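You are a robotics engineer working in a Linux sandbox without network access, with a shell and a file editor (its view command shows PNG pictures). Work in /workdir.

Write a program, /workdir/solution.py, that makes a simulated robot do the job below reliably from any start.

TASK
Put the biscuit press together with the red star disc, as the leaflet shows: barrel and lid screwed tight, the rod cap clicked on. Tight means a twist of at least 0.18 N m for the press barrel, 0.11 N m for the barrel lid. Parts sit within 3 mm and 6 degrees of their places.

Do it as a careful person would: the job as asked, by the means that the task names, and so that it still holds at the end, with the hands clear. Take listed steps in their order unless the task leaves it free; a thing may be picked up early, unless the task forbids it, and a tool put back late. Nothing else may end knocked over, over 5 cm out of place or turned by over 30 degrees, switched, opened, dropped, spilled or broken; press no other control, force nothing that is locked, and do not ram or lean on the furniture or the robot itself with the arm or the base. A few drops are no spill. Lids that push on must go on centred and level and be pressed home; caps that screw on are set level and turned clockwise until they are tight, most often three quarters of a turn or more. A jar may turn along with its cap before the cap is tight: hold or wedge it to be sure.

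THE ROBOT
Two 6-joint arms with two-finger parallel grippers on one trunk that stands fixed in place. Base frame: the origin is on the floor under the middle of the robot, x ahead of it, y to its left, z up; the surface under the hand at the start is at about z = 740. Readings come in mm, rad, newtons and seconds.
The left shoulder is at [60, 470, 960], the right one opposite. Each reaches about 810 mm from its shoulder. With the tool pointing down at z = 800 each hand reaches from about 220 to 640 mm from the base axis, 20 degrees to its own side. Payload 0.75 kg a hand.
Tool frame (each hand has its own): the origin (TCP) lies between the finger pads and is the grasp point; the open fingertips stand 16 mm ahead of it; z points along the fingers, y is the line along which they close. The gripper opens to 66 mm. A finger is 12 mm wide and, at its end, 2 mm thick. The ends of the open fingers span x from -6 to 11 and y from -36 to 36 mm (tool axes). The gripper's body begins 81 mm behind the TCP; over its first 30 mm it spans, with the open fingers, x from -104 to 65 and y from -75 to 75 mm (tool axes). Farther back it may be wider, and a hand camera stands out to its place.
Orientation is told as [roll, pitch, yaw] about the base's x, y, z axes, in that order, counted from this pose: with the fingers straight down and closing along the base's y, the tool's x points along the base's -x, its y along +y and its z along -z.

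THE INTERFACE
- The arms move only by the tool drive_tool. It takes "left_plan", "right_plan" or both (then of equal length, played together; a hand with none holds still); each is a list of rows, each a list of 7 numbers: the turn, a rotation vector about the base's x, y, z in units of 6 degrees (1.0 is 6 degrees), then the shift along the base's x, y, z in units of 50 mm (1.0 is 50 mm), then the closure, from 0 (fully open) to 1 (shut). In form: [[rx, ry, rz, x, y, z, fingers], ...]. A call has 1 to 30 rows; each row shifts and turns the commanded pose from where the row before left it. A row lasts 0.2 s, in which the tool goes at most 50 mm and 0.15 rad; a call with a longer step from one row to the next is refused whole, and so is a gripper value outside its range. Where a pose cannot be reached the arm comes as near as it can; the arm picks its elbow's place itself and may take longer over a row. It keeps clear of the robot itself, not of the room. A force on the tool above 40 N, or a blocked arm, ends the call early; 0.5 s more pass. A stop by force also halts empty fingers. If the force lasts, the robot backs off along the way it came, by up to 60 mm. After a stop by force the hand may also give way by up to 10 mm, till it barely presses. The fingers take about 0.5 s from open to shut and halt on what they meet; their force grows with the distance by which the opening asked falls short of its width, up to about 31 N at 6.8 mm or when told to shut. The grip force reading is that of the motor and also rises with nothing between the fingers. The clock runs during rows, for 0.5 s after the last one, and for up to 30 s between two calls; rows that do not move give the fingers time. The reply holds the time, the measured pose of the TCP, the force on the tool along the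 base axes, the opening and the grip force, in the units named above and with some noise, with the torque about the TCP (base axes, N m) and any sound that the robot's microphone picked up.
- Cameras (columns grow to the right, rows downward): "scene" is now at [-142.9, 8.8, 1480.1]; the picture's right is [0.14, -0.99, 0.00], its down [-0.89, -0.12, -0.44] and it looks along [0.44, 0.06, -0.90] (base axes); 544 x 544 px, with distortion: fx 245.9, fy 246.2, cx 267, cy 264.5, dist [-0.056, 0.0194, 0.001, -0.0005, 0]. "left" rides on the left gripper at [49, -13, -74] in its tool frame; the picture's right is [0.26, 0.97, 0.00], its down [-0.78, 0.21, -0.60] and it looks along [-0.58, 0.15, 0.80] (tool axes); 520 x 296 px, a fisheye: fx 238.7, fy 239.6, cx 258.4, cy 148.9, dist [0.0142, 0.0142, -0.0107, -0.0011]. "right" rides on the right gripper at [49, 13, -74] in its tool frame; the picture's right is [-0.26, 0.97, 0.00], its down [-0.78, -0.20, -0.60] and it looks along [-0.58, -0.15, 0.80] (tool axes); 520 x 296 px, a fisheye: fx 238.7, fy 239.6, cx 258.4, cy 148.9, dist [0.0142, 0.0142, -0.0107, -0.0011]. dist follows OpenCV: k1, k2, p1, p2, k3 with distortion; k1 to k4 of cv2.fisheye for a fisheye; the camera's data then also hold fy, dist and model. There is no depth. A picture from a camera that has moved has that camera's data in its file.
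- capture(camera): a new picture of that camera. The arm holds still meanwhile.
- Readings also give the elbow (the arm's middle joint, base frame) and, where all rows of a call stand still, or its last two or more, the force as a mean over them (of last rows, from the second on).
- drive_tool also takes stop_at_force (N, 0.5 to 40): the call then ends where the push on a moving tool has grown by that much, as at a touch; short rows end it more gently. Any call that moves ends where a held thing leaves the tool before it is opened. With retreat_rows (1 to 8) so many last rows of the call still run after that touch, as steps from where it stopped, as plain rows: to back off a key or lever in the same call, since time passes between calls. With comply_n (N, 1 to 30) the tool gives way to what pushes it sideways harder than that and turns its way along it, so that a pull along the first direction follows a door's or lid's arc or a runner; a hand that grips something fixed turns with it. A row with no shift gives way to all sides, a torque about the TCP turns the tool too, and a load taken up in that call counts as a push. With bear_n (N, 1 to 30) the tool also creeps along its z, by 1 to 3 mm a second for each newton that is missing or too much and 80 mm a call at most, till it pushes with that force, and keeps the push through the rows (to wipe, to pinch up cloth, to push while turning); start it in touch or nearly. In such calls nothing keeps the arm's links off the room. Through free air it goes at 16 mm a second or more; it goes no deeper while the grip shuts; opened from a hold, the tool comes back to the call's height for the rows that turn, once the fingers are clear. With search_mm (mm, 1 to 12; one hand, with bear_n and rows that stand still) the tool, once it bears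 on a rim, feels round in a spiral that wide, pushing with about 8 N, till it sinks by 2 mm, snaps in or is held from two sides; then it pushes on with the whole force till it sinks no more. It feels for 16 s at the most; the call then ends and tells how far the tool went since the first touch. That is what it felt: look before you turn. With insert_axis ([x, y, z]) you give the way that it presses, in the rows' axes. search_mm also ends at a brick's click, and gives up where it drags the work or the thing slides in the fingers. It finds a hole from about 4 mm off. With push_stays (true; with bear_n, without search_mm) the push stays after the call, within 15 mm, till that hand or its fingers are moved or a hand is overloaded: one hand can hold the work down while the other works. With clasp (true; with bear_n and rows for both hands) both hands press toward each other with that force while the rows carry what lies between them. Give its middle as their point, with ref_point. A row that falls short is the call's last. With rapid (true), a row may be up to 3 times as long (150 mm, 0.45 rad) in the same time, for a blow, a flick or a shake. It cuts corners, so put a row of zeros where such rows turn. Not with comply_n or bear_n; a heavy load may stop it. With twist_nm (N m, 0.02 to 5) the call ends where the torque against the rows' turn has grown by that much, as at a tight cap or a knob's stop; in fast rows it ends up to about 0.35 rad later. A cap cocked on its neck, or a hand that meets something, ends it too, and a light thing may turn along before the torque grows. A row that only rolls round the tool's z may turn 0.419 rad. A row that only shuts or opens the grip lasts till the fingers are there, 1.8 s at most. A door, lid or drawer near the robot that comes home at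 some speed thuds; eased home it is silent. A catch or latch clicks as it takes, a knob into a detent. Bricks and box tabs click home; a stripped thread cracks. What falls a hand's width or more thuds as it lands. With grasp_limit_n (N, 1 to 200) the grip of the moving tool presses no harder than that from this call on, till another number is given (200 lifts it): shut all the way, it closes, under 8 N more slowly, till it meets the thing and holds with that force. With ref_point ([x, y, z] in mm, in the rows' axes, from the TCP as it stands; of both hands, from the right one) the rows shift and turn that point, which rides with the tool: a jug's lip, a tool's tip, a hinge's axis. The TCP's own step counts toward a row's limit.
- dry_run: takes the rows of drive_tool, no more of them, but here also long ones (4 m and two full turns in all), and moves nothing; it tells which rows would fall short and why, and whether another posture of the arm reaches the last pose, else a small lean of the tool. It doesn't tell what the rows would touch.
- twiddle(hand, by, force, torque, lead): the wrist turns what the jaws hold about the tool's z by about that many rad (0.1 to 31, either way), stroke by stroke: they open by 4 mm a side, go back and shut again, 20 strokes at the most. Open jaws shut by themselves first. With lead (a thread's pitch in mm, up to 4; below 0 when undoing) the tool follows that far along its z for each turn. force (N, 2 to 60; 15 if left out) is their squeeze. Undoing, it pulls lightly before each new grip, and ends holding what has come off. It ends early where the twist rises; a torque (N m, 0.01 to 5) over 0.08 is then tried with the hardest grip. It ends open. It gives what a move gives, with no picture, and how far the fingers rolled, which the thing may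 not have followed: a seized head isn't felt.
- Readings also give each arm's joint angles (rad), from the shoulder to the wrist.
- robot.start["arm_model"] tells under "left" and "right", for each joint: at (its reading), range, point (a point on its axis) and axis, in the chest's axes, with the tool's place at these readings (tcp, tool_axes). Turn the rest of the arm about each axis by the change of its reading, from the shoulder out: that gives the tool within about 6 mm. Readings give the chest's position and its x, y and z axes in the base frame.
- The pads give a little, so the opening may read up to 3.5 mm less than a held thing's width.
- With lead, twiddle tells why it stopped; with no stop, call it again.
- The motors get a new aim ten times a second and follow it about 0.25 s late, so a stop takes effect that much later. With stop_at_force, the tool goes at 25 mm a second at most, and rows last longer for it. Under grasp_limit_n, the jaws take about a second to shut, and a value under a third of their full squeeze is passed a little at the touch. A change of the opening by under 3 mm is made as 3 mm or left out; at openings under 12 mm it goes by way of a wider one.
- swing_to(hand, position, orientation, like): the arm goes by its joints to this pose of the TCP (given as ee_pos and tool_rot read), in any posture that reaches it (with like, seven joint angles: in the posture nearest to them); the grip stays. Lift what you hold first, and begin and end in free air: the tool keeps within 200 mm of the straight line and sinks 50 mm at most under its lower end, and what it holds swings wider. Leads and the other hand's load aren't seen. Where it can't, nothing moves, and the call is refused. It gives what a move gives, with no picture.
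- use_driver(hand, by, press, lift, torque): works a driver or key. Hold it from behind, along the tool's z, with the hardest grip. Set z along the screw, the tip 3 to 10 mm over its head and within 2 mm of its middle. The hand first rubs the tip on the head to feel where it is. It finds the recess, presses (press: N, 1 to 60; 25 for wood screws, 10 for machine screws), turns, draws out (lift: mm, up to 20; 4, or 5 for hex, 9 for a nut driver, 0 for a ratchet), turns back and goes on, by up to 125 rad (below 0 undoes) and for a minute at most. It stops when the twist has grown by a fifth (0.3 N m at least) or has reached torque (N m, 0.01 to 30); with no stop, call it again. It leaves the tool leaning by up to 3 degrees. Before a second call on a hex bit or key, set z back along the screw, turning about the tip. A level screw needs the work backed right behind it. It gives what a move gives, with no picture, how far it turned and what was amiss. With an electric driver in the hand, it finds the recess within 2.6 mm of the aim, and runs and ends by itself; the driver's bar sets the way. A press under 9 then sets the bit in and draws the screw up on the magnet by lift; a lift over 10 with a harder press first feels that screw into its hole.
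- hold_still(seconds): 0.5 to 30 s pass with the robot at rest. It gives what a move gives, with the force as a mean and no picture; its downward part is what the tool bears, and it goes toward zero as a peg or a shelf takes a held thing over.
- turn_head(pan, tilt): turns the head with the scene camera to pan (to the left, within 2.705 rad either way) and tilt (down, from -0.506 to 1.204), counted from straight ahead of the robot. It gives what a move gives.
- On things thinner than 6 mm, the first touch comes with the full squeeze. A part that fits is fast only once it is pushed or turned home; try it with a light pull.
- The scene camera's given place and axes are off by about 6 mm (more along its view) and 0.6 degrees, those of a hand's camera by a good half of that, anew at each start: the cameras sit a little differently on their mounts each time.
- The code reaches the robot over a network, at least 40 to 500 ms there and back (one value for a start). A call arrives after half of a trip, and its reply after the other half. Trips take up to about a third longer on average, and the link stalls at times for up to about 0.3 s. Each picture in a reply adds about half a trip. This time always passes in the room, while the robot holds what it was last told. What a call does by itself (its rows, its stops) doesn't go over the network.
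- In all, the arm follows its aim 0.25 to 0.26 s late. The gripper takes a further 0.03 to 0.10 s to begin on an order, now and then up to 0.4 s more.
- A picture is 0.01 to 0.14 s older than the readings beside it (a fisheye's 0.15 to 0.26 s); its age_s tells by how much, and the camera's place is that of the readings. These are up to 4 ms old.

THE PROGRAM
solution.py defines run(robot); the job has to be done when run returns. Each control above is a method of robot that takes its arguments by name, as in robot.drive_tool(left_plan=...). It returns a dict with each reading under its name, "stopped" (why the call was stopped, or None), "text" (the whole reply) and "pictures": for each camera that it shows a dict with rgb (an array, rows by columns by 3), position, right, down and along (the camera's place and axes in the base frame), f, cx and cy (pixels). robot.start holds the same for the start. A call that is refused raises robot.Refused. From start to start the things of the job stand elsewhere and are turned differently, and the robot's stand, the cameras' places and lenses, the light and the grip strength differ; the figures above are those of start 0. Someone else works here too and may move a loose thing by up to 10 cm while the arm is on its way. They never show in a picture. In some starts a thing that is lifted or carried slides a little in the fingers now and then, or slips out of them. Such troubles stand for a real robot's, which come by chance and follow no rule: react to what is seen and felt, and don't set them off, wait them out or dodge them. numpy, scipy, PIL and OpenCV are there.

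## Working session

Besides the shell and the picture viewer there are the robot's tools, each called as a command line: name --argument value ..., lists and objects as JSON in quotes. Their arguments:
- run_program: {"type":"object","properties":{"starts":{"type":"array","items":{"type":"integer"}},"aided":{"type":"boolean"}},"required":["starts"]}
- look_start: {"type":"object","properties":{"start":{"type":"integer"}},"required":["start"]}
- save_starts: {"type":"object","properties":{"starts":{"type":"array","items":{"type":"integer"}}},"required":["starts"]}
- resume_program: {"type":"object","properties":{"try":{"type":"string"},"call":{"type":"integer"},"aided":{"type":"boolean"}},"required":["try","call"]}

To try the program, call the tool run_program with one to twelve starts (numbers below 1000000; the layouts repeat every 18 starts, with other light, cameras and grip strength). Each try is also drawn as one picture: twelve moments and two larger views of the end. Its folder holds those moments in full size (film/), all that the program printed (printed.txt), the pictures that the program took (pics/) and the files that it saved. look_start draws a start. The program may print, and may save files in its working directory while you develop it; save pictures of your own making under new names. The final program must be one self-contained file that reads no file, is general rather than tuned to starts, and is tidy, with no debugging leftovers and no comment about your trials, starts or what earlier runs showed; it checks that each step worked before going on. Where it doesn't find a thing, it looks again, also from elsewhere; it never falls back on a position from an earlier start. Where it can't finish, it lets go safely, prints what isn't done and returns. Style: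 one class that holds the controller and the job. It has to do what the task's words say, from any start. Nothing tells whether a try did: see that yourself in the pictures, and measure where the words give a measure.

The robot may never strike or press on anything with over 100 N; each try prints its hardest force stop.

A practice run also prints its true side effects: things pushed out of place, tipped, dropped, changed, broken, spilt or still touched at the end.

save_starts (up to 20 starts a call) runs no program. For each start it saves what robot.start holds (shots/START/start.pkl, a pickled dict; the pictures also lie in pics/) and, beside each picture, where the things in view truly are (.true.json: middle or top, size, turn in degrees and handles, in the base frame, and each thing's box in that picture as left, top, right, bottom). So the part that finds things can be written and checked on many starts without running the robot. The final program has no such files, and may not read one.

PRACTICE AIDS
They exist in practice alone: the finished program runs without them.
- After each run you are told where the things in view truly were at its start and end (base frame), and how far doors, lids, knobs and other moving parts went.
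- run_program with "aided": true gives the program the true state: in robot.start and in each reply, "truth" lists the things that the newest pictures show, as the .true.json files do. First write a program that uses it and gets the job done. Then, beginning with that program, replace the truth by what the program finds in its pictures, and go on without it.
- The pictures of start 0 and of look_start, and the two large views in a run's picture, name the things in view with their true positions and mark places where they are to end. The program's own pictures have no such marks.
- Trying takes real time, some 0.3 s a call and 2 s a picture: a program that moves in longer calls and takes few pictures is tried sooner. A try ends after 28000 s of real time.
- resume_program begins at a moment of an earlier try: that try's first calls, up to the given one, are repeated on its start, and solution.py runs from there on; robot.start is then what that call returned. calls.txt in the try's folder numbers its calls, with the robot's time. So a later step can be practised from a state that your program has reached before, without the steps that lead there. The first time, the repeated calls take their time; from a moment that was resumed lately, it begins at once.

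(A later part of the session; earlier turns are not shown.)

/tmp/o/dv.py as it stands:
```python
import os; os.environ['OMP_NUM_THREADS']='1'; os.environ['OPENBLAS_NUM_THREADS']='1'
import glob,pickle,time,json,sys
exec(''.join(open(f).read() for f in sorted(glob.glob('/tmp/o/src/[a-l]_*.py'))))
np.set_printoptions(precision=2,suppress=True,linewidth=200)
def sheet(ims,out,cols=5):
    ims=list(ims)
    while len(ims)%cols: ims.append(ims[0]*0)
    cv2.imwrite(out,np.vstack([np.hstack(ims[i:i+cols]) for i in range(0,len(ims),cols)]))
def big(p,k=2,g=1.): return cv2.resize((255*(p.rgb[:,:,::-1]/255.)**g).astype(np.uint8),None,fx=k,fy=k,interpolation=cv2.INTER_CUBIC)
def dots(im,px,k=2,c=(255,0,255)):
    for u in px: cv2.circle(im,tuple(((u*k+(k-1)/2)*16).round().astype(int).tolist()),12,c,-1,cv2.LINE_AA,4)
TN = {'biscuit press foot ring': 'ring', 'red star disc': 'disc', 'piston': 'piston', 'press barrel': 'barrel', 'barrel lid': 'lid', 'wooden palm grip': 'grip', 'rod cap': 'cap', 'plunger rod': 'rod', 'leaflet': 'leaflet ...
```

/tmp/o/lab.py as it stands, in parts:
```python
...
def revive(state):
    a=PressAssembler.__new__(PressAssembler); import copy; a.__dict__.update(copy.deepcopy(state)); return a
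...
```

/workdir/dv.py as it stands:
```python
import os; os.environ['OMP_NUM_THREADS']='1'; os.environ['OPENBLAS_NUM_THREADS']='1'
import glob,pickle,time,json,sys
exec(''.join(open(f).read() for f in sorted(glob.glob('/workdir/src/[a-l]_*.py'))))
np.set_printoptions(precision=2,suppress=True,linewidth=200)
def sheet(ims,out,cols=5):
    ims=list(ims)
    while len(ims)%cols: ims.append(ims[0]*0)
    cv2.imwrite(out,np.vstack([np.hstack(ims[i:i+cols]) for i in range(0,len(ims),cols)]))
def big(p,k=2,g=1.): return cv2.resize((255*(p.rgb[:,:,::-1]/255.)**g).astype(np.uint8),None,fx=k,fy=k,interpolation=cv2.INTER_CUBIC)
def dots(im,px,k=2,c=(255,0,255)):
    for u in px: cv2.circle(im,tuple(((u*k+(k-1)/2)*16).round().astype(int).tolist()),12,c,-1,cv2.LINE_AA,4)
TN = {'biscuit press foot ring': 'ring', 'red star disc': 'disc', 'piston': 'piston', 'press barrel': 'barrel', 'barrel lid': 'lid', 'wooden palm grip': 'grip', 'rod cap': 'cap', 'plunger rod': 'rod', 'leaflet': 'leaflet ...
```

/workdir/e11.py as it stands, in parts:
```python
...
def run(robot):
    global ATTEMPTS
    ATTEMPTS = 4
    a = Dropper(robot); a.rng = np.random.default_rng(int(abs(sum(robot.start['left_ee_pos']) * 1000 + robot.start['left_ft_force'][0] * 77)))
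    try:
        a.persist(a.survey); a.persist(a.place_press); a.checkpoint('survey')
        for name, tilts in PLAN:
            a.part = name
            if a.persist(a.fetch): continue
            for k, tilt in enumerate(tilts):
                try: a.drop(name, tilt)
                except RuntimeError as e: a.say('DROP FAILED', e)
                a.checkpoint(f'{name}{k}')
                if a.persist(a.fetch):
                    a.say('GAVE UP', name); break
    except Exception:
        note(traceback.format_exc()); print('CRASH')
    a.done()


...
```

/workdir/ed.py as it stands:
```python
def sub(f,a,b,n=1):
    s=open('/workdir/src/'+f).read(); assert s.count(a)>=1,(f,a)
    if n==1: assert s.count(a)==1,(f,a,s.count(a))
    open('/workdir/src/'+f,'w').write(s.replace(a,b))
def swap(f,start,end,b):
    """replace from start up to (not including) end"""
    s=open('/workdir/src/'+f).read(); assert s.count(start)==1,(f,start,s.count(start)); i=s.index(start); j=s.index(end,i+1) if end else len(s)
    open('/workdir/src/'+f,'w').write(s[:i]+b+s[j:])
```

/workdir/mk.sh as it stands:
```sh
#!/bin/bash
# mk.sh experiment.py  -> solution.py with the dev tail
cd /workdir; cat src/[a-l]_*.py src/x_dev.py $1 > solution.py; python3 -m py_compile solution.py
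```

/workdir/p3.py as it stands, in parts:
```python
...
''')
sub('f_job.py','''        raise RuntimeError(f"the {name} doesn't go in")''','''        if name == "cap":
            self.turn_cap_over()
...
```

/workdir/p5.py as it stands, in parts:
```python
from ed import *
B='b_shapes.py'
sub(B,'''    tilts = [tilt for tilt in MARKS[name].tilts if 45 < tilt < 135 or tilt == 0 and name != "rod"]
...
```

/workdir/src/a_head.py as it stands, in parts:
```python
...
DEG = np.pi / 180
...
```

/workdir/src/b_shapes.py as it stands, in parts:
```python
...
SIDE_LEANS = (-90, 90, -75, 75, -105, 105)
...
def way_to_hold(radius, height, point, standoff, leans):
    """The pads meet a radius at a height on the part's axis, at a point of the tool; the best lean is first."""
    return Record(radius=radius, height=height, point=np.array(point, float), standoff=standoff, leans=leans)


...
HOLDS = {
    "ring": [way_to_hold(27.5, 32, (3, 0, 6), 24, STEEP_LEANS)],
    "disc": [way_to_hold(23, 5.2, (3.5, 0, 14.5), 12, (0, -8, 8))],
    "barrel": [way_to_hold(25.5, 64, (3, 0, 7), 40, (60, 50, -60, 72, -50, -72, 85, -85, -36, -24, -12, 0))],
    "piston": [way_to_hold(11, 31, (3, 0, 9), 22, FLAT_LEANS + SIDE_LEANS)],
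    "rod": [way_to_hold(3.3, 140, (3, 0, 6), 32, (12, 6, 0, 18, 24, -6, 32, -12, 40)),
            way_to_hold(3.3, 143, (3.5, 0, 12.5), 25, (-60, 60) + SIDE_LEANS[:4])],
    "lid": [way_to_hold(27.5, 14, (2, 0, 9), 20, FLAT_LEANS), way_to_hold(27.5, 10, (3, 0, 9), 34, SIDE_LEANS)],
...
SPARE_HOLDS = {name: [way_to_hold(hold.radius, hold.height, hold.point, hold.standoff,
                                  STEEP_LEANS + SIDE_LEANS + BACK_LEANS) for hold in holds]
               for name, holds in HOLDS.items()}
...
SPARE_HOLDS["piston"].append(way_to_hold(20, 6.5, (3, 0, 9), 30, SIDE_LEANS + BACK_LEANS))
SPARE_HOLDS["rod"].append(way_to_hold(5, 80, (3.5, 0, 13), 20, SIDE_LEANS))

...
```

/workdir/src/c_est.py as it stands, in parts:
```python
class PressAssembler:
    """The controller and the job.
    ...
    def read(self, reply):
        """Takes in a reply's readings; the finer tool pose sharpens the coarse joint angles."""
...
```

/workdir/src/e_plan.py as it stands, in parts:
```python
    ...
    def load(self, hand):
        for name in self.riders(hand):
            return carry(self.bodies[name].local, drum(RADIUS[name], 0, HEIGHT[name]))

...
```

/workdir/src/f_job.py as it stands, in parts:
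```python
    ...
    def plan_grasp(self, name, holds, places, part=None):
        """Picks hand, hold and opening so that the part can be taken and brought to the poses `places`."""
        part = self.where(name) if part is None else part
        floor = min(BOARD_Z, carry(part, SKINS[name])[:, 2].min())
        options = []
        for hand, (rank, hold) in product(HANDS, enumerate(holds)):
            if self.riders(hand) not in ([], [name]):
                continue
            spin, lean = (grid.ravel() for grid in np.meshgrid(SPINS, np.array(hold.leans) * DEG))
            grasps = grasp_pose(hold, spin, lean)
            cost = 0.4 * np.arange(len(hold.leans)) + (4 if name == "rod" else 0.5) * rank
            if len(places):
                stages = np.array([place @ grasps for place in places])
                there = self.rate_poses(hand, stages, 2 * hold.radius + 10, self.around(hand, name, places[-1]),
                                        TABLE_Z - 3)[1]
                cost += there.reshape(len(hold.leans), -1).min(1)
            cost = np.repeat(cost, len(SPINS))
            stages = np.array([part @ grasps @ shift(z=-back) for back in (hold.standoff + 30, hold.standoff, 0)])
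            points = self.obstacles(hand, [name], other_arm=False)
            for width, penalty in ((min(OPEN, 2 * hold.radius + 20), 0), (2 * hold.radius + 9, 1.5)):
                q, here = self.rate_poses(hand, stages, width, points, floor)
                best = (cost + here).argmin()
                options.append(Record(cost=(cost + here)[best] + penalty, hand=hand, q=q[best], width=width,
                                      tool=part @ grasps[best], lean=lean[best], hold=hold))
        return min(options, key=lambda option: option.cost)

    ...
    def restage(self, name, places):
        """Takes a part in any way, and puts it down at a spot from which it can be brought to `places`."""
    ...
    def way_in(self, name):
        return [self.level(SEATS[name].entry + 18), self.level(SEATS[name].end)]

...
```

```bash
cd /workdir; awk -F'[# ]+' '{n=($1==""?$2:$2)} n>=83 && n<=126' runs/034_start2/log.txt | cut -c1-170 | head -30; ./mk.sh e11.py; cat src/e_plan.py
```

```text
#84 t284 l rod 0.59/197 d5.8,1.9 s4
#87 t288 l rod 0.58/233 d3.7,1.4 s5
#96 t303 grip rod at [ 0.1 -1.   2.1] axis [-57.3  -0.1  -0.1]
#97 t304    width 9.2 19.8
#98 t308 l rod 0.56/256 d1.3,0.3 s1
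#99 t308 l rod 0.70/150 d19.1,10.0 s58
#104 t325 l rod! 0.26/151 d1.5,1.0 s0
#111 t338 l rod 0.58/167 d40.9,7.4 s21
#111 t338 plan rod left cost 5.9 lean -90 h 140 w 26.6 [-0.1  0.7  1.6 -0.   1.  -0.1]
#115 t354 l rod 0.60/105 d15.4,2.8 s9
  #121 drive_tool STOPPED stopped in row 7 (left hand): the force on the tool passed its limit at 51 N (the readings are from after the stop); the commanded pose is now t
#121 t363 l rod 0.56/123 d7.9,2.4 s58
  #123 drive_tool STOPPED stopped in row 4 (left hand): the force on the tool passed its limit at 55 N (the readings are from after the stop); the commanded pose is now t
#124 t367 grip rod at [-1.7 -0.6 26.3] axis [-57.3   0.5  -0.9]
#125 t368    width 6.2 20.2
#126 t372 l rod 0.50/134 d5.7,2.7 s19

    # ---- Planning

    def obstacles(self, hand, ignore=(), other_arm=True, drop=0.0):
        """Points on everything that a hand has to keep clear of; the other hand is about to go down by `drop`."""
        carried = {hand, *self.riders(hand)}
        points = [carry(self.where(name), SKINS[name]) for name, body in self.bodies.items()
                  if name in SKINS and name not in ignore and body.parent not in carried]
        points.append(np.linspace((PLATE_X, -600, PLATE_Z), (PLATE_X, 600, PLATE_Z), 120))
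        if other_arm:
            arm = self.arms[OTHER[hand]]
            for corners in hand_pieces(arm.width):
                edges = np.linspace(corners[:, None], corners[None], 5).reshape(-1, 3)
                edges = carry(self.where(OTHER[hand]), np.unique(edges.round(), axis=0))
                points += [edges - UP * depth for depth in np.linspace(0, drop, 1 + int(np.ceil(drop / 35)))]
            elbow, wrist, _, _ = links(arm.shoulder, arm.q)
            points += [np.linspace(elbow, wrist, 10) + 45 * way for way in np.vstack([np.eye(3), -np.eye(3)])]
        return np.vstack(points)

    def clearance(self, tools, width, points, load=None, floor=BOARD_Z):
        """The least gap at each tool pose; the hand's body has to keep 10 mm more than the fingers."""
        pieces = hand_pieces(width) + ([] if load is None else [load])
        gaps = np.full(len(tools), 60.0)
        for i, corners in enumerate(pieces):
            extra = 10 if 2 <= i < 2 + len(HAND_BOXES) else 0
            placed = carry(tools, corners)
            gaps = np.minimum(gaps, placed[..., 2].min(1) - (BOARD_Z if extra else floor) - extra)
            gaps = np.minimum(gaps, np.maximum(placed[..., 0] - PLATE_X, placed[..., 2] - PLATE_Z).min(1) - 10)
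            planes = np.unique(ConvexHull(corners).equations.round(3), axis=0).astype(np.float32)
            for k in np.flatnonzero(gaps > -5):
                near = points[((points > placed[k].min(0) - 40) & (points < placed[k].max(0) + 40)).all(1)]
                if len(near):
                    local = (near - tools[k, :3, 3]) @ tools[k, :3, :3]
                    gaps[k] = min(gaps[k], (local @ planes[:, :3].T + planes[:, 3]).max(1).min() - extra)
        return gaps

    def load(self, hand):
        for name in self.riders(hand):
            return carry(self.bodies[name].local, drum(RADIUS[name], 0, HEIGHT[name]))

    def home(self, hand):
        side = np.sign(self.arms[hand].shoulder[1])
        return np.array([-side * 0.5, -0.55, 2.1, 0.0, 1.45, 0.0])

    def route(self, hand, goal):
        """The postures on a way to a goal that is clear of everything known, or None."""
        arm = self.arms[hand]
        points, load = self.obstacles(hand), self.load(hand)

        def gaps(path):
            return self.clearance(forward(arm.shoulder, path + arm.error[:6]), arm.width, points, load)

        def raised(q, rise):
            tool = forward(arm.shoulder, q + arm.error[:6])
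            inward = unit((arm.shoulder - tool[:3, 3]) * (1, 1, 0))
            lifted = self.nearest_posture(hand, shift(*(rise * (UP + 0.35 * inward))) @ tool, q)
            return np.clip(lifted, JOINT_LOW, JOINT_HIGH)

        routes = [[]] + [route for rise in (40, 90, 150) for route in (
            [raised(arm.q, rise)], [raised(goal, rise)], [raised(arm.q, rise), raised(goal, rise)])]
        for _ in range(40):
            middle = raised(arm.q + (goal - arm.q) * self.random.random(6), 80)
            middle[:3] += (self.home(hand) - middle)[:3] * self.random.random(3)
            routes.append([raised(arm.q, 60 * self.random.random()), middle,
                           raised(goal, 60 * self.random.random())])
        ends = gaps(np.array([arm.q, goal]))
        best = (-np.inf, None)
        for route in routes:
            stops = [arm.q, *route, goal]
            path = np.vstack([np.linspace(a, b, int(np.abs((b - a) * (3, 3, 3, 1.5, 1.5, 1)).max() / 0.12) + 2)
                              for a, b in zip(stops, stops[1:])])
            tips = forward(arm.shoulder, path)[:, :3, 3]
            needed = np.minimum(np.min([ends[i] - 1 + 0.15 * np.linalg.norm(tips - tips[-i], axis=1)
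                                        for i in (0, 1)], axis=0), 20)
            best = max(best, ((gaps(path) - needed).min(), stops[1:]), key=lambda option: option[0])
            if best[0] > 0:
                break
        return best[1] if best[0] > -10 else None

    def follow(self, hand, route):
        if route is None:
            raise RuntimeError(f"there is no clear way for the {hand} hand")
        for q in route:
            if self.swing(hand, q):
                raise RuntimeError(f"the {hand} arm was stopped on its way")

    def travel(self, hand, goal):
        self.follow(hand, self.route(hand, goal))

    def park(self, hand):
        if np.abs(self.arms[hand].q - self.home(hand))[:3].max() > 0.1:
            self.travel(hand, np.r_[self.home(hand)[:5], np.clip(self.arms[hand].q[5], -0.5, 0.5)])

    def make_room(self, hand, point):
        other = OTHER[hand]
        if np.linalg.norm((self.where(other)[:3, 3] - point)[:2]) < 330:
            self.park(other)

    def rate_poses(self, hand, stages, width, points, floor=BOARD_Z):
        """Costs of short moves, each given as its tool poses (stage, move, 4, 4), and their first postures."""
        q, cost = self.postures(hand, stages)
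        cost = cost.max(0) + np.where(np.abs(np.diff(q, axis=0)).max((0, 3), initial=0) > 1.2, np.inf, 0)
        cost += 0.1 * np.abs(q[0] - self.arms[hand].q)[..., 3:].sum(-1)
        q, cost = q[0, np.arange(len(cost)), cost.argmin(1)], cost.min(1)
        for tools in stages[::-1]:
            live = np.flatnonzero(np.isfinite(cost))
            gaps = self.clearance(tools[live], width, points, floor=floor)
            cost[live] += np.where(gaps < 0, np.inf, 4 * np.exp(-np.abs(gaps) / 4)) / len(stages)
        return q, cost

    def watch(self, hand, target, bearing, weight, distances=(135, 165, 200, 250), leans=(10, 22, 34, 46, 58),
              drop=0.0):
        """Brings a hand's camera to look at a point from about a bearing, past the other hand; False if it can't."""
        way, lean, distance = (grid.ravel() for grid in np.meshgrid(
            np.arange(0, 360, 12) * DEG, np.array(leans) * DEG, distances))
        camera = self.bodies[hand + " camera"].local[:3, 3]
        sight = unit([-0.45, -camera[1] / 110, 0.89])
        rotation = turn(way[:, None] * UP) @ TOOL_DOWN @ turn(lean[:, None] * (0, -1, 0))
        tools = pose(rotation, target) @ pose(position=-camera - distance[:, None] * sight)
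        eyes = carry(tools, camera[None])[:, 0]
        q, cost = self.rate_poses(hand, tools[None], OPEN + 24, self.obstacles(hand, drop=drop))
        cost += (distance / 110)**2 + ((lean - np.mean(leans) * DEG) / (25 * DEG))**2
        cost += 20 * (eyes[:, 0] < PLATE_X + 10)
        cost += weight * angle((eyes - target)[:, :2], (np.cos(bearing), np.sin(bearing)))**2
        for corners in hand_pieces(self.arms[OTHER[hand]].width)[2:]:
            cost += 20 * behind_piece(carry(self.where(OTHER[hand]), corners), eyes, target, 8)
        self.set_fingers(hand, OPEN)
        for _ in range(4):
            best = cost.argmin()
            route = self.route(hand, q[best]) if np.isfinite(cost[best]) else None
            if route is not None:
                self.follow(hand, route)
                return True
            cost[np.linalg.norm(eyes - eyes[best], axis=1) < 50] = np.inf
        return False
```

run_program --starts '[1,2,3,4,5,7]' --aided true

```text
start 1: the program ran to its end; ended at 918 s after 328 calls; force stops 0; side effects: press rod is still touched; picture: runs/035_start1/film.png
truly, at the start (base frame, mm): biscuit press foot ring middle [440.0, 84.0, 760.0], turned -27.0 degrees; red star disc middle [390.0, 290.0, 760.0], turned -90.0 degrees; piston middle [492.0, 175.0, 764.0], turned 115.0 degrees; plunger rod middle [509.0, -228.0, 827.0], turned -91.0 degrees; wooden palm grip middle [381.0, -171.0, 760.0], turned -9.0 degrees; press barrel middle [564.0, 334.0, 772.0], turned -50.0 degrees; barrel lid middle [556.0, 88.0, 750.0], turned 164.0 degrees; rod cap middle [452.0, -242.0, 756.0], turned -6.0 degrees; yellow round disc middle [390.0, 225.0, 760.0], turned -90.0 degrees; blue flower disc middle [390.0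, 355.0, 760.0], turned -90.0 degrees; parts board middle [450.0, 290.0, 748.0], turned -90.0 degrees; parts board middle [455.0, -172.0, 759.0], turned -91.0 degrees; leaflet middle [710.0, 70.0, 873.0], turned -90.0 degrees
truly, at the end (base frame, mm): biscuit press foot ring middle [315.0, -1.0, 760.0], turned -72.0 degrees; red star disc middle [390.0, 290.0, 760.0], turned -90.0 degrees; plunger rod middle [301.0, 12.0, 986.0], turned -16.0 degrees; wooden palm grip middle [381.0, -171.0, 760.0], turned -9.0 degrees; press barrel middle [565.0, 334.0, 772.0], turned -48.0 degrees; barrel lid middle [556.0, 88.0, 750.0], turned 164.0 degrees; rod cap middle [452.0, -242.0, 756.0], turned -6.0 degrees; yellow round disc middle [383.0, 220.0, 760.0], turned -95.0 degrees; parts board middle [455.0, -172.0, 759.0], turned -91.0 degrees; parts board middle [450.0, 290.0, 748.0], turned -90.0 degrees

start 2: the program ran to its end; ended at 506 s after 182 calls; force stops 0; side effects: none; picture: runs/035_start2/film.png
truly, at the start (base frame, mm): biscuit press foot ring middle [497.0, -42.0, 760.0], turned 72.0 degrees; red star disc middle [424.0, 192.0, 760.0], turned -88.0 degrees; piston middle [603.0, 272.0, 764.0], turned 69.0 degrees; plunger rod middle [562.0, -321.0, 827.0], turned -92.0 degrees; wooden palm grip middle [468.0, -296.0, 760.0], turned 175.0 degrees; press barrel middle [495.0, 269.0, 773.0], turned 71.0 degrees; barrel lid middle [586.0, -172.0, 758.0], turned -45.0 degrees; rod cap middle [481.0, -147.0, 752.0], turned -177.0 degrees; yellow round disc middle [427.0, 127.0, 760.0], turned -88.0 degrees; blue flower disc middle [422.0, 257.0, 760.0], turned -88.0 degrees; parts board middle [484.0, 194.0, 748.0],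 turned -88.0 degrees; parts board middle [509.0, -264.0, 759.0], turned -92.0 degrees
truly, at the end (base frame, mm): biscuit press foot ring middle [371.0, -2.0, 760.0], turned 87.0 degrees; red star disc middle [424.0, 191.0, 760.0], turned -88.0 degrees; piston middle [603.0, 272.0, 764.0], turned 69.0 degrees; plunger rod middle [481.0, -56.0, 745.0], turned 144.0 degrees; wooden palm grip middle [468.0, -296.0, 760.0], turned 175.0 degrees; press barrel middle [495.0, 269.0, 773.0], turned 71.0 degrees; barrel lid middle [586.0, -172.0, 758.0], turned -45.0 degrees; rod cap middle [481.0, -147.0, 752.0], turned -177.0 degrees; yellow round disc middle [427.0, 127.0, 760.0], turned -88.0 degrees; parts board middle [484.0, 194.0, 748.0], turned -88.0 degrees; blue flower disc middle [422.0, 256.0, 760.0], turned -88.0 degrees; leaflet middle [756.0, -19.0, 873.0], turned -89.0 degrees; parts board middle [509.0, -264.0, 759.0], turned -92.0 degrees

start 3: the program ran to its end; ended at 714 s after 258 calls; force stops 0; side effects: press rod is still touched; picture: runs/035_start3/film.png
truly, at the start (base frame, mm): biscuit press foot ring middle [360.0, -16.0, 760.0], turned -42.0 degrees; red star disc middle [290.0, 249.0, 760.0], turned -87.0 degrees; piston middle [397.0, 174.0, 767.0], turned 94.0 degrees; plunger rod middle [413.0, -267.0, 827.0], turned -87.0 degrees; wooden palm grip middle [467.0, -305.0, 760.0], turned -109.0 degrees; press barrel middle [484.0, 379.0, 765.0], turned -79.0 degrees; barrel lid middle [459.0, -153.0, 758.0], turned 4.0 degrees; rod cap middle [381.0, -150.0, 756.0], turned 159.0 degrees; yellow round disc middle [293.0, 184.0, 760.0], turned -87.0 degrees; parts board middle [355.0, -214.0, 759.0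], turned -87.0 degrees; leaflet middle [610.0, 20.0, 873.0], turned -90.0 degrees; parts board middle [349.0, 253.0, 748.0], turned -87.0 degrees; blue flower disc middle [286.0, 314.0, 760.0], turned -87.0 degrees
truly, at the end (base frame, mm): biscuit press foot ring middle [248.0, 1.0, 760.0], turned 3.0 degrees; red star disc middle [290.0, 249.0, 760.0], turned -87.0 degrees; piston middle [397.0, 174.0, 767.0], turned 94.0 degrees; plunger rod middle [307.0, -5.0, 991.0], turned 153.0 degrees; wooden palm grip middle [467.0, -305.0, 760.0], turned -109.0 degrees; press barrel middle [484.0, 379.0, 765.0], turned -79.0 degrees; barrel lid middle [459.0, -153.0, 758.0], turned 4.0 degrees; rod cap middle [381.0, -150.0, 756.0], turned 159.0 degrees; yellow round disc middle [293.0, 184.0, 760.0], turned -87.0 degrees; parts board middle [355.0, -214.0, 759.0], turned -87.0 degrees; leaflet middle [611.0, 20.0, 873.0], turned -90.0 degrees; parts board middle [349.0, 253.0, 748.0], turned -87.0 degrees; blue flower disc middle [286.0, 314.0, 760.0], turned -87.0 degrees

start 4: the program ran to its end; ended at 222 s after 74 calls; force stops 0; side effects: none; picture: runs/035_start4/film.png
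truly, at the start (base frame, mm): biscuit press foot ring middle [422.0, 60.0, 760.0], turned -114.0 degrees; red star disc middle [390.0, 240.0, 760.0], turned -90.0 degrees; piston middle [559.0, 355.0, 764.0], turned 72.0 degrees; plunger rod middle [505.0, -255.0, 827.0], turned -90.0 degrees; wooden palm grip middle [356.0, -315.0, 757.0], turned -124.0 degrees; press barrel middle [534.0, 263.0, 773.0], turned -17.0 degrees; barrel lid middle [520.0, -60.0, 750.0], turned 45.0 degrees; rod cap middle [417.0, -304.0, 756.0], turned 32.0 degrees; parts board middle [450.0, -200.0, 759.0], turned -90.0 degrees; yellow round disc middle [390.0, 175.0, 760.0], turned -90.0 degrees; blue flower disc middle [390.0, 305.0, 760.0], turned -90.0 degrees; parts board middle [450.0, 240.0, 748.0], turned -90.0 degrees; leaflet middle [710.0, -78.0, 873.0], turned -93.0 degrees
truly, at the end (base frame, mm): biscuit press foot ring middle [305.0, -5.0, 760.0], turned -174.0 degrees; red star disc middle [390.0, 240.0, 760.0], turned -90.0 degrees; piston middle [559.0, 355.0, 764.0], turned 72.0 degrees; plunger rod middle [455.0, 20.0, 745.0], turned 4.0 degrees; wooden palm grip middle [356.0, -315.0, 757.0], turned -124.0 degrees; press barrel middle [534.0, 263.0, 773.0], turned -17.0 degrees; barrel lid middle [520.0, -60.0, 750.0], turned 45.0 degrees; rod cap middle [417.0, -304.0, 756.0], turned 32.0 degrees; parts board middle [450.0, -200.0, 759.0], turned -90.0 degrees; yellow round disc middle [390.0, 175.0, 760.0], turned -90.0 degrees; leaflet middle [710.0, -78.0, 873.0], turned -93.0 degrees; blue flower disc middle [390.0, 305.0, 760.0], turned -90.0 degrees; parts board middle [450.0, 240.0, 748.0], turned -90.0 degrees

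start 5: the program ran to its end; ended at 217 s after 74 calls; force stops 0; side effects: none; picture: runs/035_start5/film.png
truly, at the start (base frame, mm): biscuit press foot ring middle [434.0, 28.0, 760.0], turned -135.0 degrees; red star disc middle [390.0, 240.0, 760.0], turned -90.0 degrees; piston middle [495.0, 195.0, 767.0], turned -90.0 degrees; plunger rod middle [505.0, -255.0, 827.0], turned -90.0 degrees; wooden palm grip middle [442.0, -240.0, 760.0], turned 10.0 degrees; press barrel middle [523.0, 311.0, 773.0], turned 73.0 degrees; barrel lid middle [534.0, -126.0, 758.0], turned 95.0 degrees; rod cap middle [370.0, -242.0, 756.0], turned -122.0 degrees; yellow round disc middle [390.0, 175.0, 760.0], turned -90.0 degrees; parts board middle [450.0, 240.0, 748.0], turned -90.0 degrees; blue flower disc middle [390.0, 305.0, 760.0], turned -90.0 degrees; parts board middle [450.0, -200.0, 759.0], turned -90.0 degrees; leaflet middle [699.0, -27.0, 873.0], turned -90.0 degrees
truly, at the end (base frame, mm): biscuit press foot ring middle [313.0, 2.0, 760.0], turned -179.0 degrees; red star disc middle [390.0, 240.0, 760.0], turned -90.0 degrees; piston middle [495.0, 195.0, 767.0], turned -90.0 degrees; plunger rod middle [504.0, 56.0, 745.0], turned -162.0 degrees; wooden palm grip middle [442.0, -240.0, 760.0], turned 10.0 degrees; press barrel middle [523.0, 311.0, 773.0], turned 72.0 degrees; barrel lid middle [534.0, -126.0, 758.0], turned 95.0 degrees; rod cap middle [370.0, -242.0, 756.0], turned -122.0 degrees; parts board middle [450.0, -200.0, 759.0], turned -90.0 degrees; yellow round disc middle [390.0, 175.0, 760.0], turned -90.0 degrees; leaflet middle [699.0, -27.0, 873.0], turned -90.0 degrees; parts board middle [450.0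, 240.0, 748.0], turned -90.0 degrees; blue flower disc middle [390.0, 305.0, 760.0], turned -90.0 degrees

start 7: the program ran to its end; ended at 462 s after 169 calls; force stops 0; side effects: none; picture: runs/035_start7/film.png
truly, at the start (base frame, mm): biscuit press foot ring middle [365.0, 43.0, 760.0], turned -15.0 degrees; red star disc middle [290.0, 240.0, 760.0], turned -90.0 degrees; piston middle [355.0, 195.0, 767.0], turned -123.0 degrees; plunger rod middle [405.0, -255.0, 827.0], turned -90.0 degrees; wooden palm grip middle [408.0, -315.0, 757.0], turned 128.0 degrees; press barrel middle [496.0, 234.0, 765.0], turned 0.0 degrees; barrel lid middle [452.0, -94.0, 755.0], turned -99.0 degrees; rod cap middle [350.0, -298.0, 756.0], turned -13.0 degrees; parts board middle [350.0, -200.0, 759.0], turned -90.0 degrees; yellow round disc middle [290.0, 175.0, 760.0], turned -90.0 degrees; parts board middle [350.0, 240.0, 748.0], turned -90.0 degrees; blue flower disc middle [290.0, 305.0, 760.0], turned -90.0 degrees; leaflet middle [610.0, 20.0, 873.0], turned -90.0 degrees
truly, at the end (base frame, mm): biscuit press foot ring middle [313.0, 5.0, 760.0], turned -15.0 degrees; red star disc middle [290.0, 240.0, 760.0], turned -90.0 degrees; piston middle [398.0, 262.0, 767.0], turned -126.0 degrees; plunger rod middle [519.0, 417.0, 745.0], turned -91.0 degrees; wooden palm grip middle [408.0, -315.0, 757.0], turned 128.0 degrees; press barrel middle [496.0, 234.0, 765.0], turned 0.0 degrees; barrel lid middle [452.0, -94.0, 755.0], turned -99.0 degrees; rod cap middle [350.0, -298.0, 756.0], turned -13.0 degrees; parts board middle [350.0, 240.0, 748.0], turned -90.0 degrees; blue flower disc middle [290.0, 305.0, 760.0],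 turned -90.0 degrees; yellow round disc middle [290.0, 175.0, 760.0], turned -90.0 degrees; parts board middle [350.0, -200.0, 759.0], turned -90.0 degrees; leaflet middle [610.0, 20.0, 873.0], turned -90.0 degrees
```

```bash
cd /workdir; for n in 1 2 3 4 5 7; do echo "== $n"; grep -E 'SETBACK|RESTAGE|STOPPED|ODD|DROP|lies|FETCHED|GAVE|  width|CRASH' runs/035_start$n/log.txt | sed 's/array//g' | cut -c1-140 | tail -n +3 | head -32; done
```

```text
== 1
#49 t128 DROP rod 60 [ 447.5 -391.5  791.1]
#55 t141 SETBACK fetch the rod isn't between the fingers
#59 t152    lies [('rod', [441.0, -314.0, 750.0], 86, -14.0)] (([ 440., -314.,  750.]), ([-5.2, 99.9,  0. ]), 0.5)
#59 t152 RESTAGE rod
#70 t205    width 9.0 31.3
#93 t255    width 6.0 30.8
#109 t299 FETCHED rod [300.9  -0.1 988.7] [0. 0. 1.] [('rod', [304.0, -2.0, 990.0], 3, -106.0)] 6.0
#113 t313 DROP rod 90 [ 332.  -367.6  800.5]
#119 t325 SETBACK fetch the rod isn't between the fingers
#122 t331    lies [('rod', [343.0, -293.0, 751.0], 85, 169.0)] (([ 342., -292.,  750.]), ([25.9, 96.6,  0. ]), 0.5)
#131 t352    width 6.0 30.8
#146 t395 FETCHED rod [316.3   1.7 988.3] [-0. -0.  1.] [('rod', [318.0, -1.0, 990.0], 2, -172.0)] 6.0
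#150 t410 DROP rod 70 [323.6 -84.9 776.5]
#156 t422 SETBACK fetch the rod isn't between the fingers
#159 t428    lies [('rod', [389.0, -27.0, 745.0], 90, -69.0)] (([386., -28., 750.]), ([-93.4, -35.8,  -0. ]), 0.5)
#159 t428 RESTAGE rod
#171 t486    width 8.8 30.4
#202 t556    width 19.0 0.0
#202 t556 SETBACK fetch the rod is the wrong way round
#202 t556 RESTAGE rod
#215 t606    width 9.0 30.6
#239 t664    width 6.0 31.4
#253 t703 FETCHED rod [314.    5.4 990.7] [-0. -0.  1.] [('rod', [317.0, 4.0, 991.0], 1, -107.0)] 6.0
#256 t720 DROP rod 90 [393.3 230.6 823.8]
#262 t732 SETBACK fetch the rod isn't between the fingers
#267 t745    lies [('rod', [308.0, 87.0, 745.0], 90, 35.0)] (([306.,  84., 750.]), ([ 58.8, -80.9,   0. ]), 0.5)
#267 t745 RESTAGE rod
#282 t804    width 8.8 31.2
#312 t871    width 5.7 31.0
#327 t911 FETCHED rod [298.9  11.5 984.7] [ 0.1 -0.1  1. ] [('rod', [301.0, 12.0, 986.0], 7, -16.0)] 5.7
== 2
#61 t162 DROP rod 60 [512.5 221.1 826.3]
#67 t174 SETBACK fetch the rod isn't between the fingers
#71 t185    lies [('rod', [486.0, 128.0, 753.0], 90, -8.0)] (([492., 130., 750.]), ([10.5, 99.5,  0. ]), 0.5)
#71 t185 RESTAGE rod
#83 t234    width 9.0 20.2
#113 t296    width 19.2 0.1
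#113 t296 SETBACK fetch the rod is the wrong way round
#113 t296 RESTAGE rod
#125 t335    width 9.0 19.6
#150 t395    width 6.2 20.2
#165 t433 FETCHED rod [363.3   5.  987.2] [ 0.  -0.1  1. ] [('rod', [360.0, 4.0, 985.0], 3, 108.0)] 6.2
#169 t446 DROP rod 90 [537.1  10.8 828.8]
#175 t457 SETBACK fetch the rod isn't between the fingers
#178 t465    lies [('rod', [481.0, -56.0, 745.0], 90, 144.0)] (([486., -48., 750.]), ([-58.8, -80.9,   0. ]), 0.5)
#178 t465 RESTAGE rod
#178 t465 SETBACK fetch the rod can't be moved as it lies
#180 t485    lies [('rod', [481.0, -56.0, 745.0], 90, 144.0)] (([486., -50., 750.]), ([-58.8, -80.9,   0. ]), 0.5)
#180 t485 RESTAGE rod
#180 t485 SETBACK fetch the rod can't be moved as it lies
#182 t506    lies [('rod', [481.0, -56.0, 745.0], 90, 144.0)] (([484., -52., 750.]), ([-58.8, -80.9,   0. ]), 0.5)
#182 t506 RESTAGE rod
#182 t506 SETBACK fetch the rod can't be moved as it lies
#182 t506 GAVE UP rod
== 3
#47 t118 DROP rod 60 [ 458.9 -386.7  817.9]
#53 t130 SETBACK fetch the rod isn't between the fingers
#56 t138    lies [('rod', [380.0, -341.0, 750.0], 86, 45.0)] (([ 390., -338.,  750.]), ([-77.7,  62.9,   0. ]), 0.5)
#56 t138 RESTAGE rod
#68 t195    width 9.0 32.9
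#93 t251    width 6.0 33.0
#109 t295 FETCHED rod [312.3   0.5 992.1] [0. 0. 1.] [('rod', [304.0, -3.0, 990.0], 0, -90.0)] 6.0
#114 t313 DROP rod 90 [ 361.8 -131.2  819.2]
#120 t325 SETBACK fetch the rod isn't between the fingers
#123 t332    lies [('rod', [367.0, -55.0, 749.0], 94, 165.0)] (([376., -48., 750.]), ([20.8, 97.8, -0. ]), 0.5)
#137 t369    width 6.0 33.0
#151 t409 FETCHED rod [296.1   8.9 986.5] [ 0.1 -0.1  1. ] [('rod', [288.0, 13.0, 985.0], 9, 39.0)] 6.0
#153 t422 DROP rod 70 [362.7 -90.7 830.5]
#159 t434 SETBACK fetch the rod isn't between the fingers
#164 t445    lies [('rod', [407.0, 3.0, 745.0], 90, 123.0)] (([410.,   8., 750.]), ([83.9, 54.5,  0. ]), 0.5)
#164 t445 RESTAGE rod
#175 t495    width 9.0 33.4
#201 t554    width 6.0 33.2
#217 t600 FETCHED rod [319.   -3.2 988.9] [-0.  0.  1.] [('rod', [313.0, -6.0, 989.0], 1, 110.0)] 6.0
#220 t614 DROP rod 90 [439.8 107.8 819.1]
#226 t627 SETBACK fetch the rod isn't between the fingers
#231 t638    lies [('rod', [354.0, 104.0, 745.0], 90, 89.0)] (([356., 112., 750.]), ([-100.,    0.,    0.]), 0.5)
#242 t667    width 6.0 32.8
#257 t708 FETCHED rod [311.6  -1.4 991.2] [-0. -0.  1.] [('rod', [307.0, -5.0, 991.0], 2, 153.0)] 6.0
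== 4
#60 t149 DROP rod 60 [450.8 127.5 803. ]
#66 t160 SETBACK fetch the rod isn't between the fingers
#70 t169    lies [('rod', [455.0, 20.0, 745.0], 90, 4.0)] (([456.,  22., 750.]), ([ 10.5, -99.5,  -0. ]), 0.5)
#70 t169 RESTAGE rod
#70 t169 SETBACK fetch the rod can't be moved as it lies
#72 t197    lies [('rod', [455.0, 20.0, 745.0], 90, 4.0)] (([456.,  26., 750.]), ([ 10.5, -99.5,  -0. ]), 0.5)
#72 t197 RESTAGE rod
#72 t197 SETBACK fetch the rod can't be moved as it lies
#74 t222    lies [('rod', [455.0, 20.0, 745.0], 90, 4.0)] (([456.,  26., 750.]), ([ 10.5, -99.5,  -0. ]), 0.5)
#74 t222 RESTAGE rod
#74 t222 SETBACK fetch the rod can't be moved as it lies
#74 t222 GAVE UP rod
== 5
#56 t133 DROP rod 60 [481.8 137.3 761.5]
#62 t144 SETBACK fetch the rod isn't between the fingers
#70 t165    lies [('rod', [504.0, 56.0, 745.0], 90, -162.0)] (([500.,  54., 750.]), ([ 30.9, -95.1,   0. ]), 0.5)
#70 t165 RESTAGE rod
#70 t165 SETBACK fetch the rod can't be moved as it lies
#72 t192    lies [('rod', [504.0, 56.0, 745.0], 90, -162.0)] (([502.,  56., 750.]), ([ 30.9, -95.1,   0. ]), 0.5)
#72 t192 RESTAGE rod
#72 t192 SETBACK fetch the rod can't be moved as it lies
#74 t216    lies [('rod', [504.0, 56.0, 745.0], 90, -162.0)] (([504.,  54., 750.]), ([ 30.9, -95.1,   0. ]), 0.5)
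#74 t216 RESTAGE rod
#74 t216 SETBACK fetch the rod can't be moved as it lies
#74 t216 GAVE UP rod
== 7
#27 t76 SETBACK place_press the ring isn't between the fingers
#30 t81    lies [('ring', [364.0, 45.0, 760.0], 0, -16.0)] (([362.2,  39. , 767.6]), ([ -1.8,   2.1, 100. ]), 0.5)
#39 t100    width 54.2 33.3
#66 t150    width 5.9 33.0
#71 t162 DROP rod 60 [334.9 -29.7 801.2]
#77 t172 SETBACK fetch the rod isn't between the fingers
#89 t216    lies [('rod', [380.0, -109.0, 753.0], 90, -150.0)] (([ 378., -108.,  750.]), ([ 50. , -86.6,   0. ]), 0.5)
#99 t240    width 5.9 33.6
#115 t279 FETCHED rod [305.7  -1.9 992.6] [0. 0. 1.] [('rod', [311.0, 3.0, 994.0], 0, 25.0)] 5.9
#118 t293 DROP rod 90 [464.  103.8 853.4]
#124 t303 SETBACK fetch the rod isn't between the fingers
#129 t315    lies [('rod', [363.0, 126.0, 745.0], 90, -87.0)] (([362., 124., 750.]), ([-99.9,  -5.2,   0. ]), 0.5)
#129 t315 RESTAGE rod
#144 t377    width 10.1 0.1
#144 t377 SETBACK fetch the rod isn't between the fingers
#149 t389    lies [('rod', [364.0, 107.0, 745.0], 90, 93.0)] (([362., 106., 750.]), ([-99.9,  -5.2,   0. ]), 0.5)
#149 t389 RESTAGE rod
#160 t438    width 8.8 32.6
  #166 drive_tool STOPPED stopped in row 5 (left hand): the held thing left the tool; the commanded pose is now the measured one | time: 456
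#166 t457 SETBACK fetch the left arm was stopped on its way
#169 t462 SETBACK fetch the rod isn't between the fingers
#169 t462 GAVE UP rod
```

```bash
cd /workdir; awk -F'[# ]+' '$2>=196 && $2<=202' runs/035_start1/log.txt | cut -c1-150; python3 - <<'E'
import pickle
exec(open('/workdir/dv.py').read())
for d,ns in (('035_start1',range(200,204)),('035_start7',range(142,146))):
    L=pickle.load(open(f'/workdir/runs/{d}/log.pkl','rb'))
    for n,k,kw,r in L['calls']:
        if n in ns:
            h=[x for x in kw if x.endswith('_plan')][0][:-5]
            print(n,k,len(kw[h+'_plan']),kw[h+'_plan'][-1][-1],r['time'],r[h+'_width'],r[h+'_grasp_force'],r[h+'_ee_pos'],r[h+'_ft_force'],r['stopped'],r['text'].split('\n')[0][:150])
E
grep -h ' touch' runs/035_start3/log.txt | head -12
```

```text
#196 t545 touch [-0.3  0.  -5.5] [-1.6, -0.6, 7.1]
#197 t547 touch [ 0.3  0.  -0.1] [-11.0, -2.1, 14.5]
#202 t556    width 19.0 0.0
#202 t556 SETBACK fetch the rod is the wrong way round
#202 t556 RESTAGE rod
#202 t556 plan rod right cost 10.4 lean 90 h 80 w 30 [0.2 0.4 2.  0.  0.8 0.1]
200 drive_tool 3 1.0 551.4 9.0 30.9 [494.9, -411.8, 756.4] [-0.2, 0.1, -0.3] None time: 551.4
201 drive_tool 3 0.7121212121212122 553.0 19.0 0.1 [494.9, -412.0, 756.6] [-1.3, -0.3, -0.5] None time: 553.0
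202 drive_tool 12 0.7121212121212122 556.3 19.0 0.0 [495.1, -411.9, 802.8] [0.5, 0.5, -0.9] None time: 556.3
203 drive_tool 3 0.0 582.5 65.7 0.0 [494.9, -412.1, 804.1] [0.8, -0.6, -0.1] None time: 582.5
142 drive_tool 3 1.0 373.0 0.0 23.2 [359.1, 119.6, 766.5] [0.4, 1.0, -0.8] None time: 373.0
143 drive_tool 3 0.8484848484848485 374.4 10.1 0.1 [359.0, 119.4, 766.7] [0.5, -0.3, -0.6] None time: 374.4
144 drive_tool 9 0.8484848484848485 376.8 10.1 0.1 [357.4, 117.7, 795.0] [-0.2, -0.2, -0.9] None time: 376.8
145 drive_tool 3 0.0 378.6 65.5 0.1 [357.6, 117.5, 795.0] [0.5, -1.3, -0.2] None time: 378.6
#65 t190 touch [ 0.1 -0.  -5.6] [0.3, 0.1, 1.9]
#66 t192 touch [ 0.2 -0.2 -2.5] [-4.0, -1.6, 14.6]
#90 t245 touch [-0.7 -0.3 -6.4] [-1.6, 0.3, 1.8]
#91 t248 touch [ 0.9  0.1 -0.9] [-5.2, -0.2, 15.0]
#134 t364 touch [-0.4  1.  -6.2] [-1.6, 2.7, 0.5]
#135 t366 touch [ 0.9 -0.9 -0.5] [-3.9, 7.4, 9.2]
#172 t490 touch [-0.6  1.5 -5.2] [-1.6, 0.5, 7.0]
#173 t492 touch [ 0.3 -0.5  0. ] [-3.5, 5.0, 11.7]
#198 t549 touch [-1.6  0.5 -7.9] [-5.7, 0.7, 3.3]
#199 t551 touch [ 0.7 -0.4 -0.2] [-13.5, -1.0, 10.9]
#239 t661 touch [-0.  -0.1 -5.4] [0.0, 1.2, 1.3]
#240 t664 touch [ 0.3 -0.8 -1.4] [-2.5, 3.8, 14.6]
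```

```bash
cd /workdir; python3 - <<'E'
exec(open('/workdir/ed.py').read())
sub('b_shapes.py','''way_to_hold(3.3, 143, (3.5, 0, 12.5), 25,''','''way_to_hold(3.3, 143, (3.5, 0, 14.5), 25,''')
sub('b_shapes.py','''way_to_hold(5, 80, (3.5, 0, 13), 20, SIDE_LEANS))''','''way_to_hold(5, 80, (3.5, 0, 14.5), 20, SIDE_LEANS + (-60, 60, -120, 120)))''')
sub('b_shapes.py','''SPARE_HOLDS["rod"].append(way_to_hold(5, 80, (3.5, 0, 14.5), 20, SIDE_LEANS + (-60, 60, -120, 120)))''','''SPARE_HOLDS["rod"] = [way_to_hold(5, height, (3.5, 0, 14.5), 20, SIDE_LEANS + (-60, 60, -120, 120, -50, 50, -130, 130))
                      for height in (80, 110, 50, 20)] + SPARE_HOLDS["rod"]''')
sub('f_job.py','''(4 if name == "rod" else 0.5) * rank''','''(4 if holds is HOLDS["rod"] else 0.5) * rank''')
E
cat > t27.py <<'E'
exec(open('lab.py').read().split("if __name__")[0])
PressAssembler.trace=lambda s,*a: None
for d,n in (('035_start2',178),('035_start4',70),('035_start5',70)):
    L=pickle.load(open(f'runs/{d}/log.pkl','rb')); a=revive(L['points'][f'setback{n}'][1]); a.bare_table=L['maps']; a.beyond_table=L['beyond']
    a.set_down=lambda *x: None; a.lift=lambda *x: None
    def ap(name,holds,way):
        p=a.plan_grasp(name,holds,way); print(d,p.hand,p.cost,p.lean/DEG,p.hold.height,p.tool[:3,2],way[1][:3,2:].T)
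    a.approach=ap; t=time.time()
    try: a.restage('rod',a.way_in('rod'))
    except RuntimeError as e: print(d,e)
    print(time.time()-t)
E
python3 t27.py
```

```text
035_start2 right 6.2043385939159075 75.0 110 [ 0.23  0.15 -0.96] [[ -0.9   -0.43   0.  ]
 [613.63  -3.51 744.92]]
33.73895025253296
035_start4 right 5.716016093497888 -90.0 110 [ 0.16  0.02 -0.99] [[   1.     0.     0. ]
 [ 358.5 -416.   745. ]]
44.403899908065796
035_start5 left 4.242446531025338 -90.0 20 [-0.05 -0.02 -1.  ] [[  0.22  -0.97   0.  ]
 [464.31  93.51 744.98]]
47.37881398200989
```

```bash
cd /workdir; sed -i 's/ATTEMPTS = 4/ATTEMPTS = 6/' e11.py; ./mk.sh e11.py; cat > rd.sh <<'E'
for d in runs/$1_start*; do echo "== $d"; grep -E 'SETBACK|RESTAGE|STOPPED|ODD|DROP|lies|FETCHED|GAVE|CRASH' $d/log.txt | sed -E "s/array//g; s/SETBACK fetch the rod//; s/\(\(.*//; s/\[\('rod', //; s/FETCHED rod.*\] \[[0-9]{3}\.[0-9], /FETCHED /; s/^#([0-9]+) t[0-9]+ /\1 /; s/DROP rod.*/DROP/; s/\.0//g" | cut -c1-70 | tr '\n' ';' | sed -E "s/[0-9]+ DROP;[0-9]+ +isn't between the fingers;/\n/g"; echo; done
E
```

```text
(no output)
```

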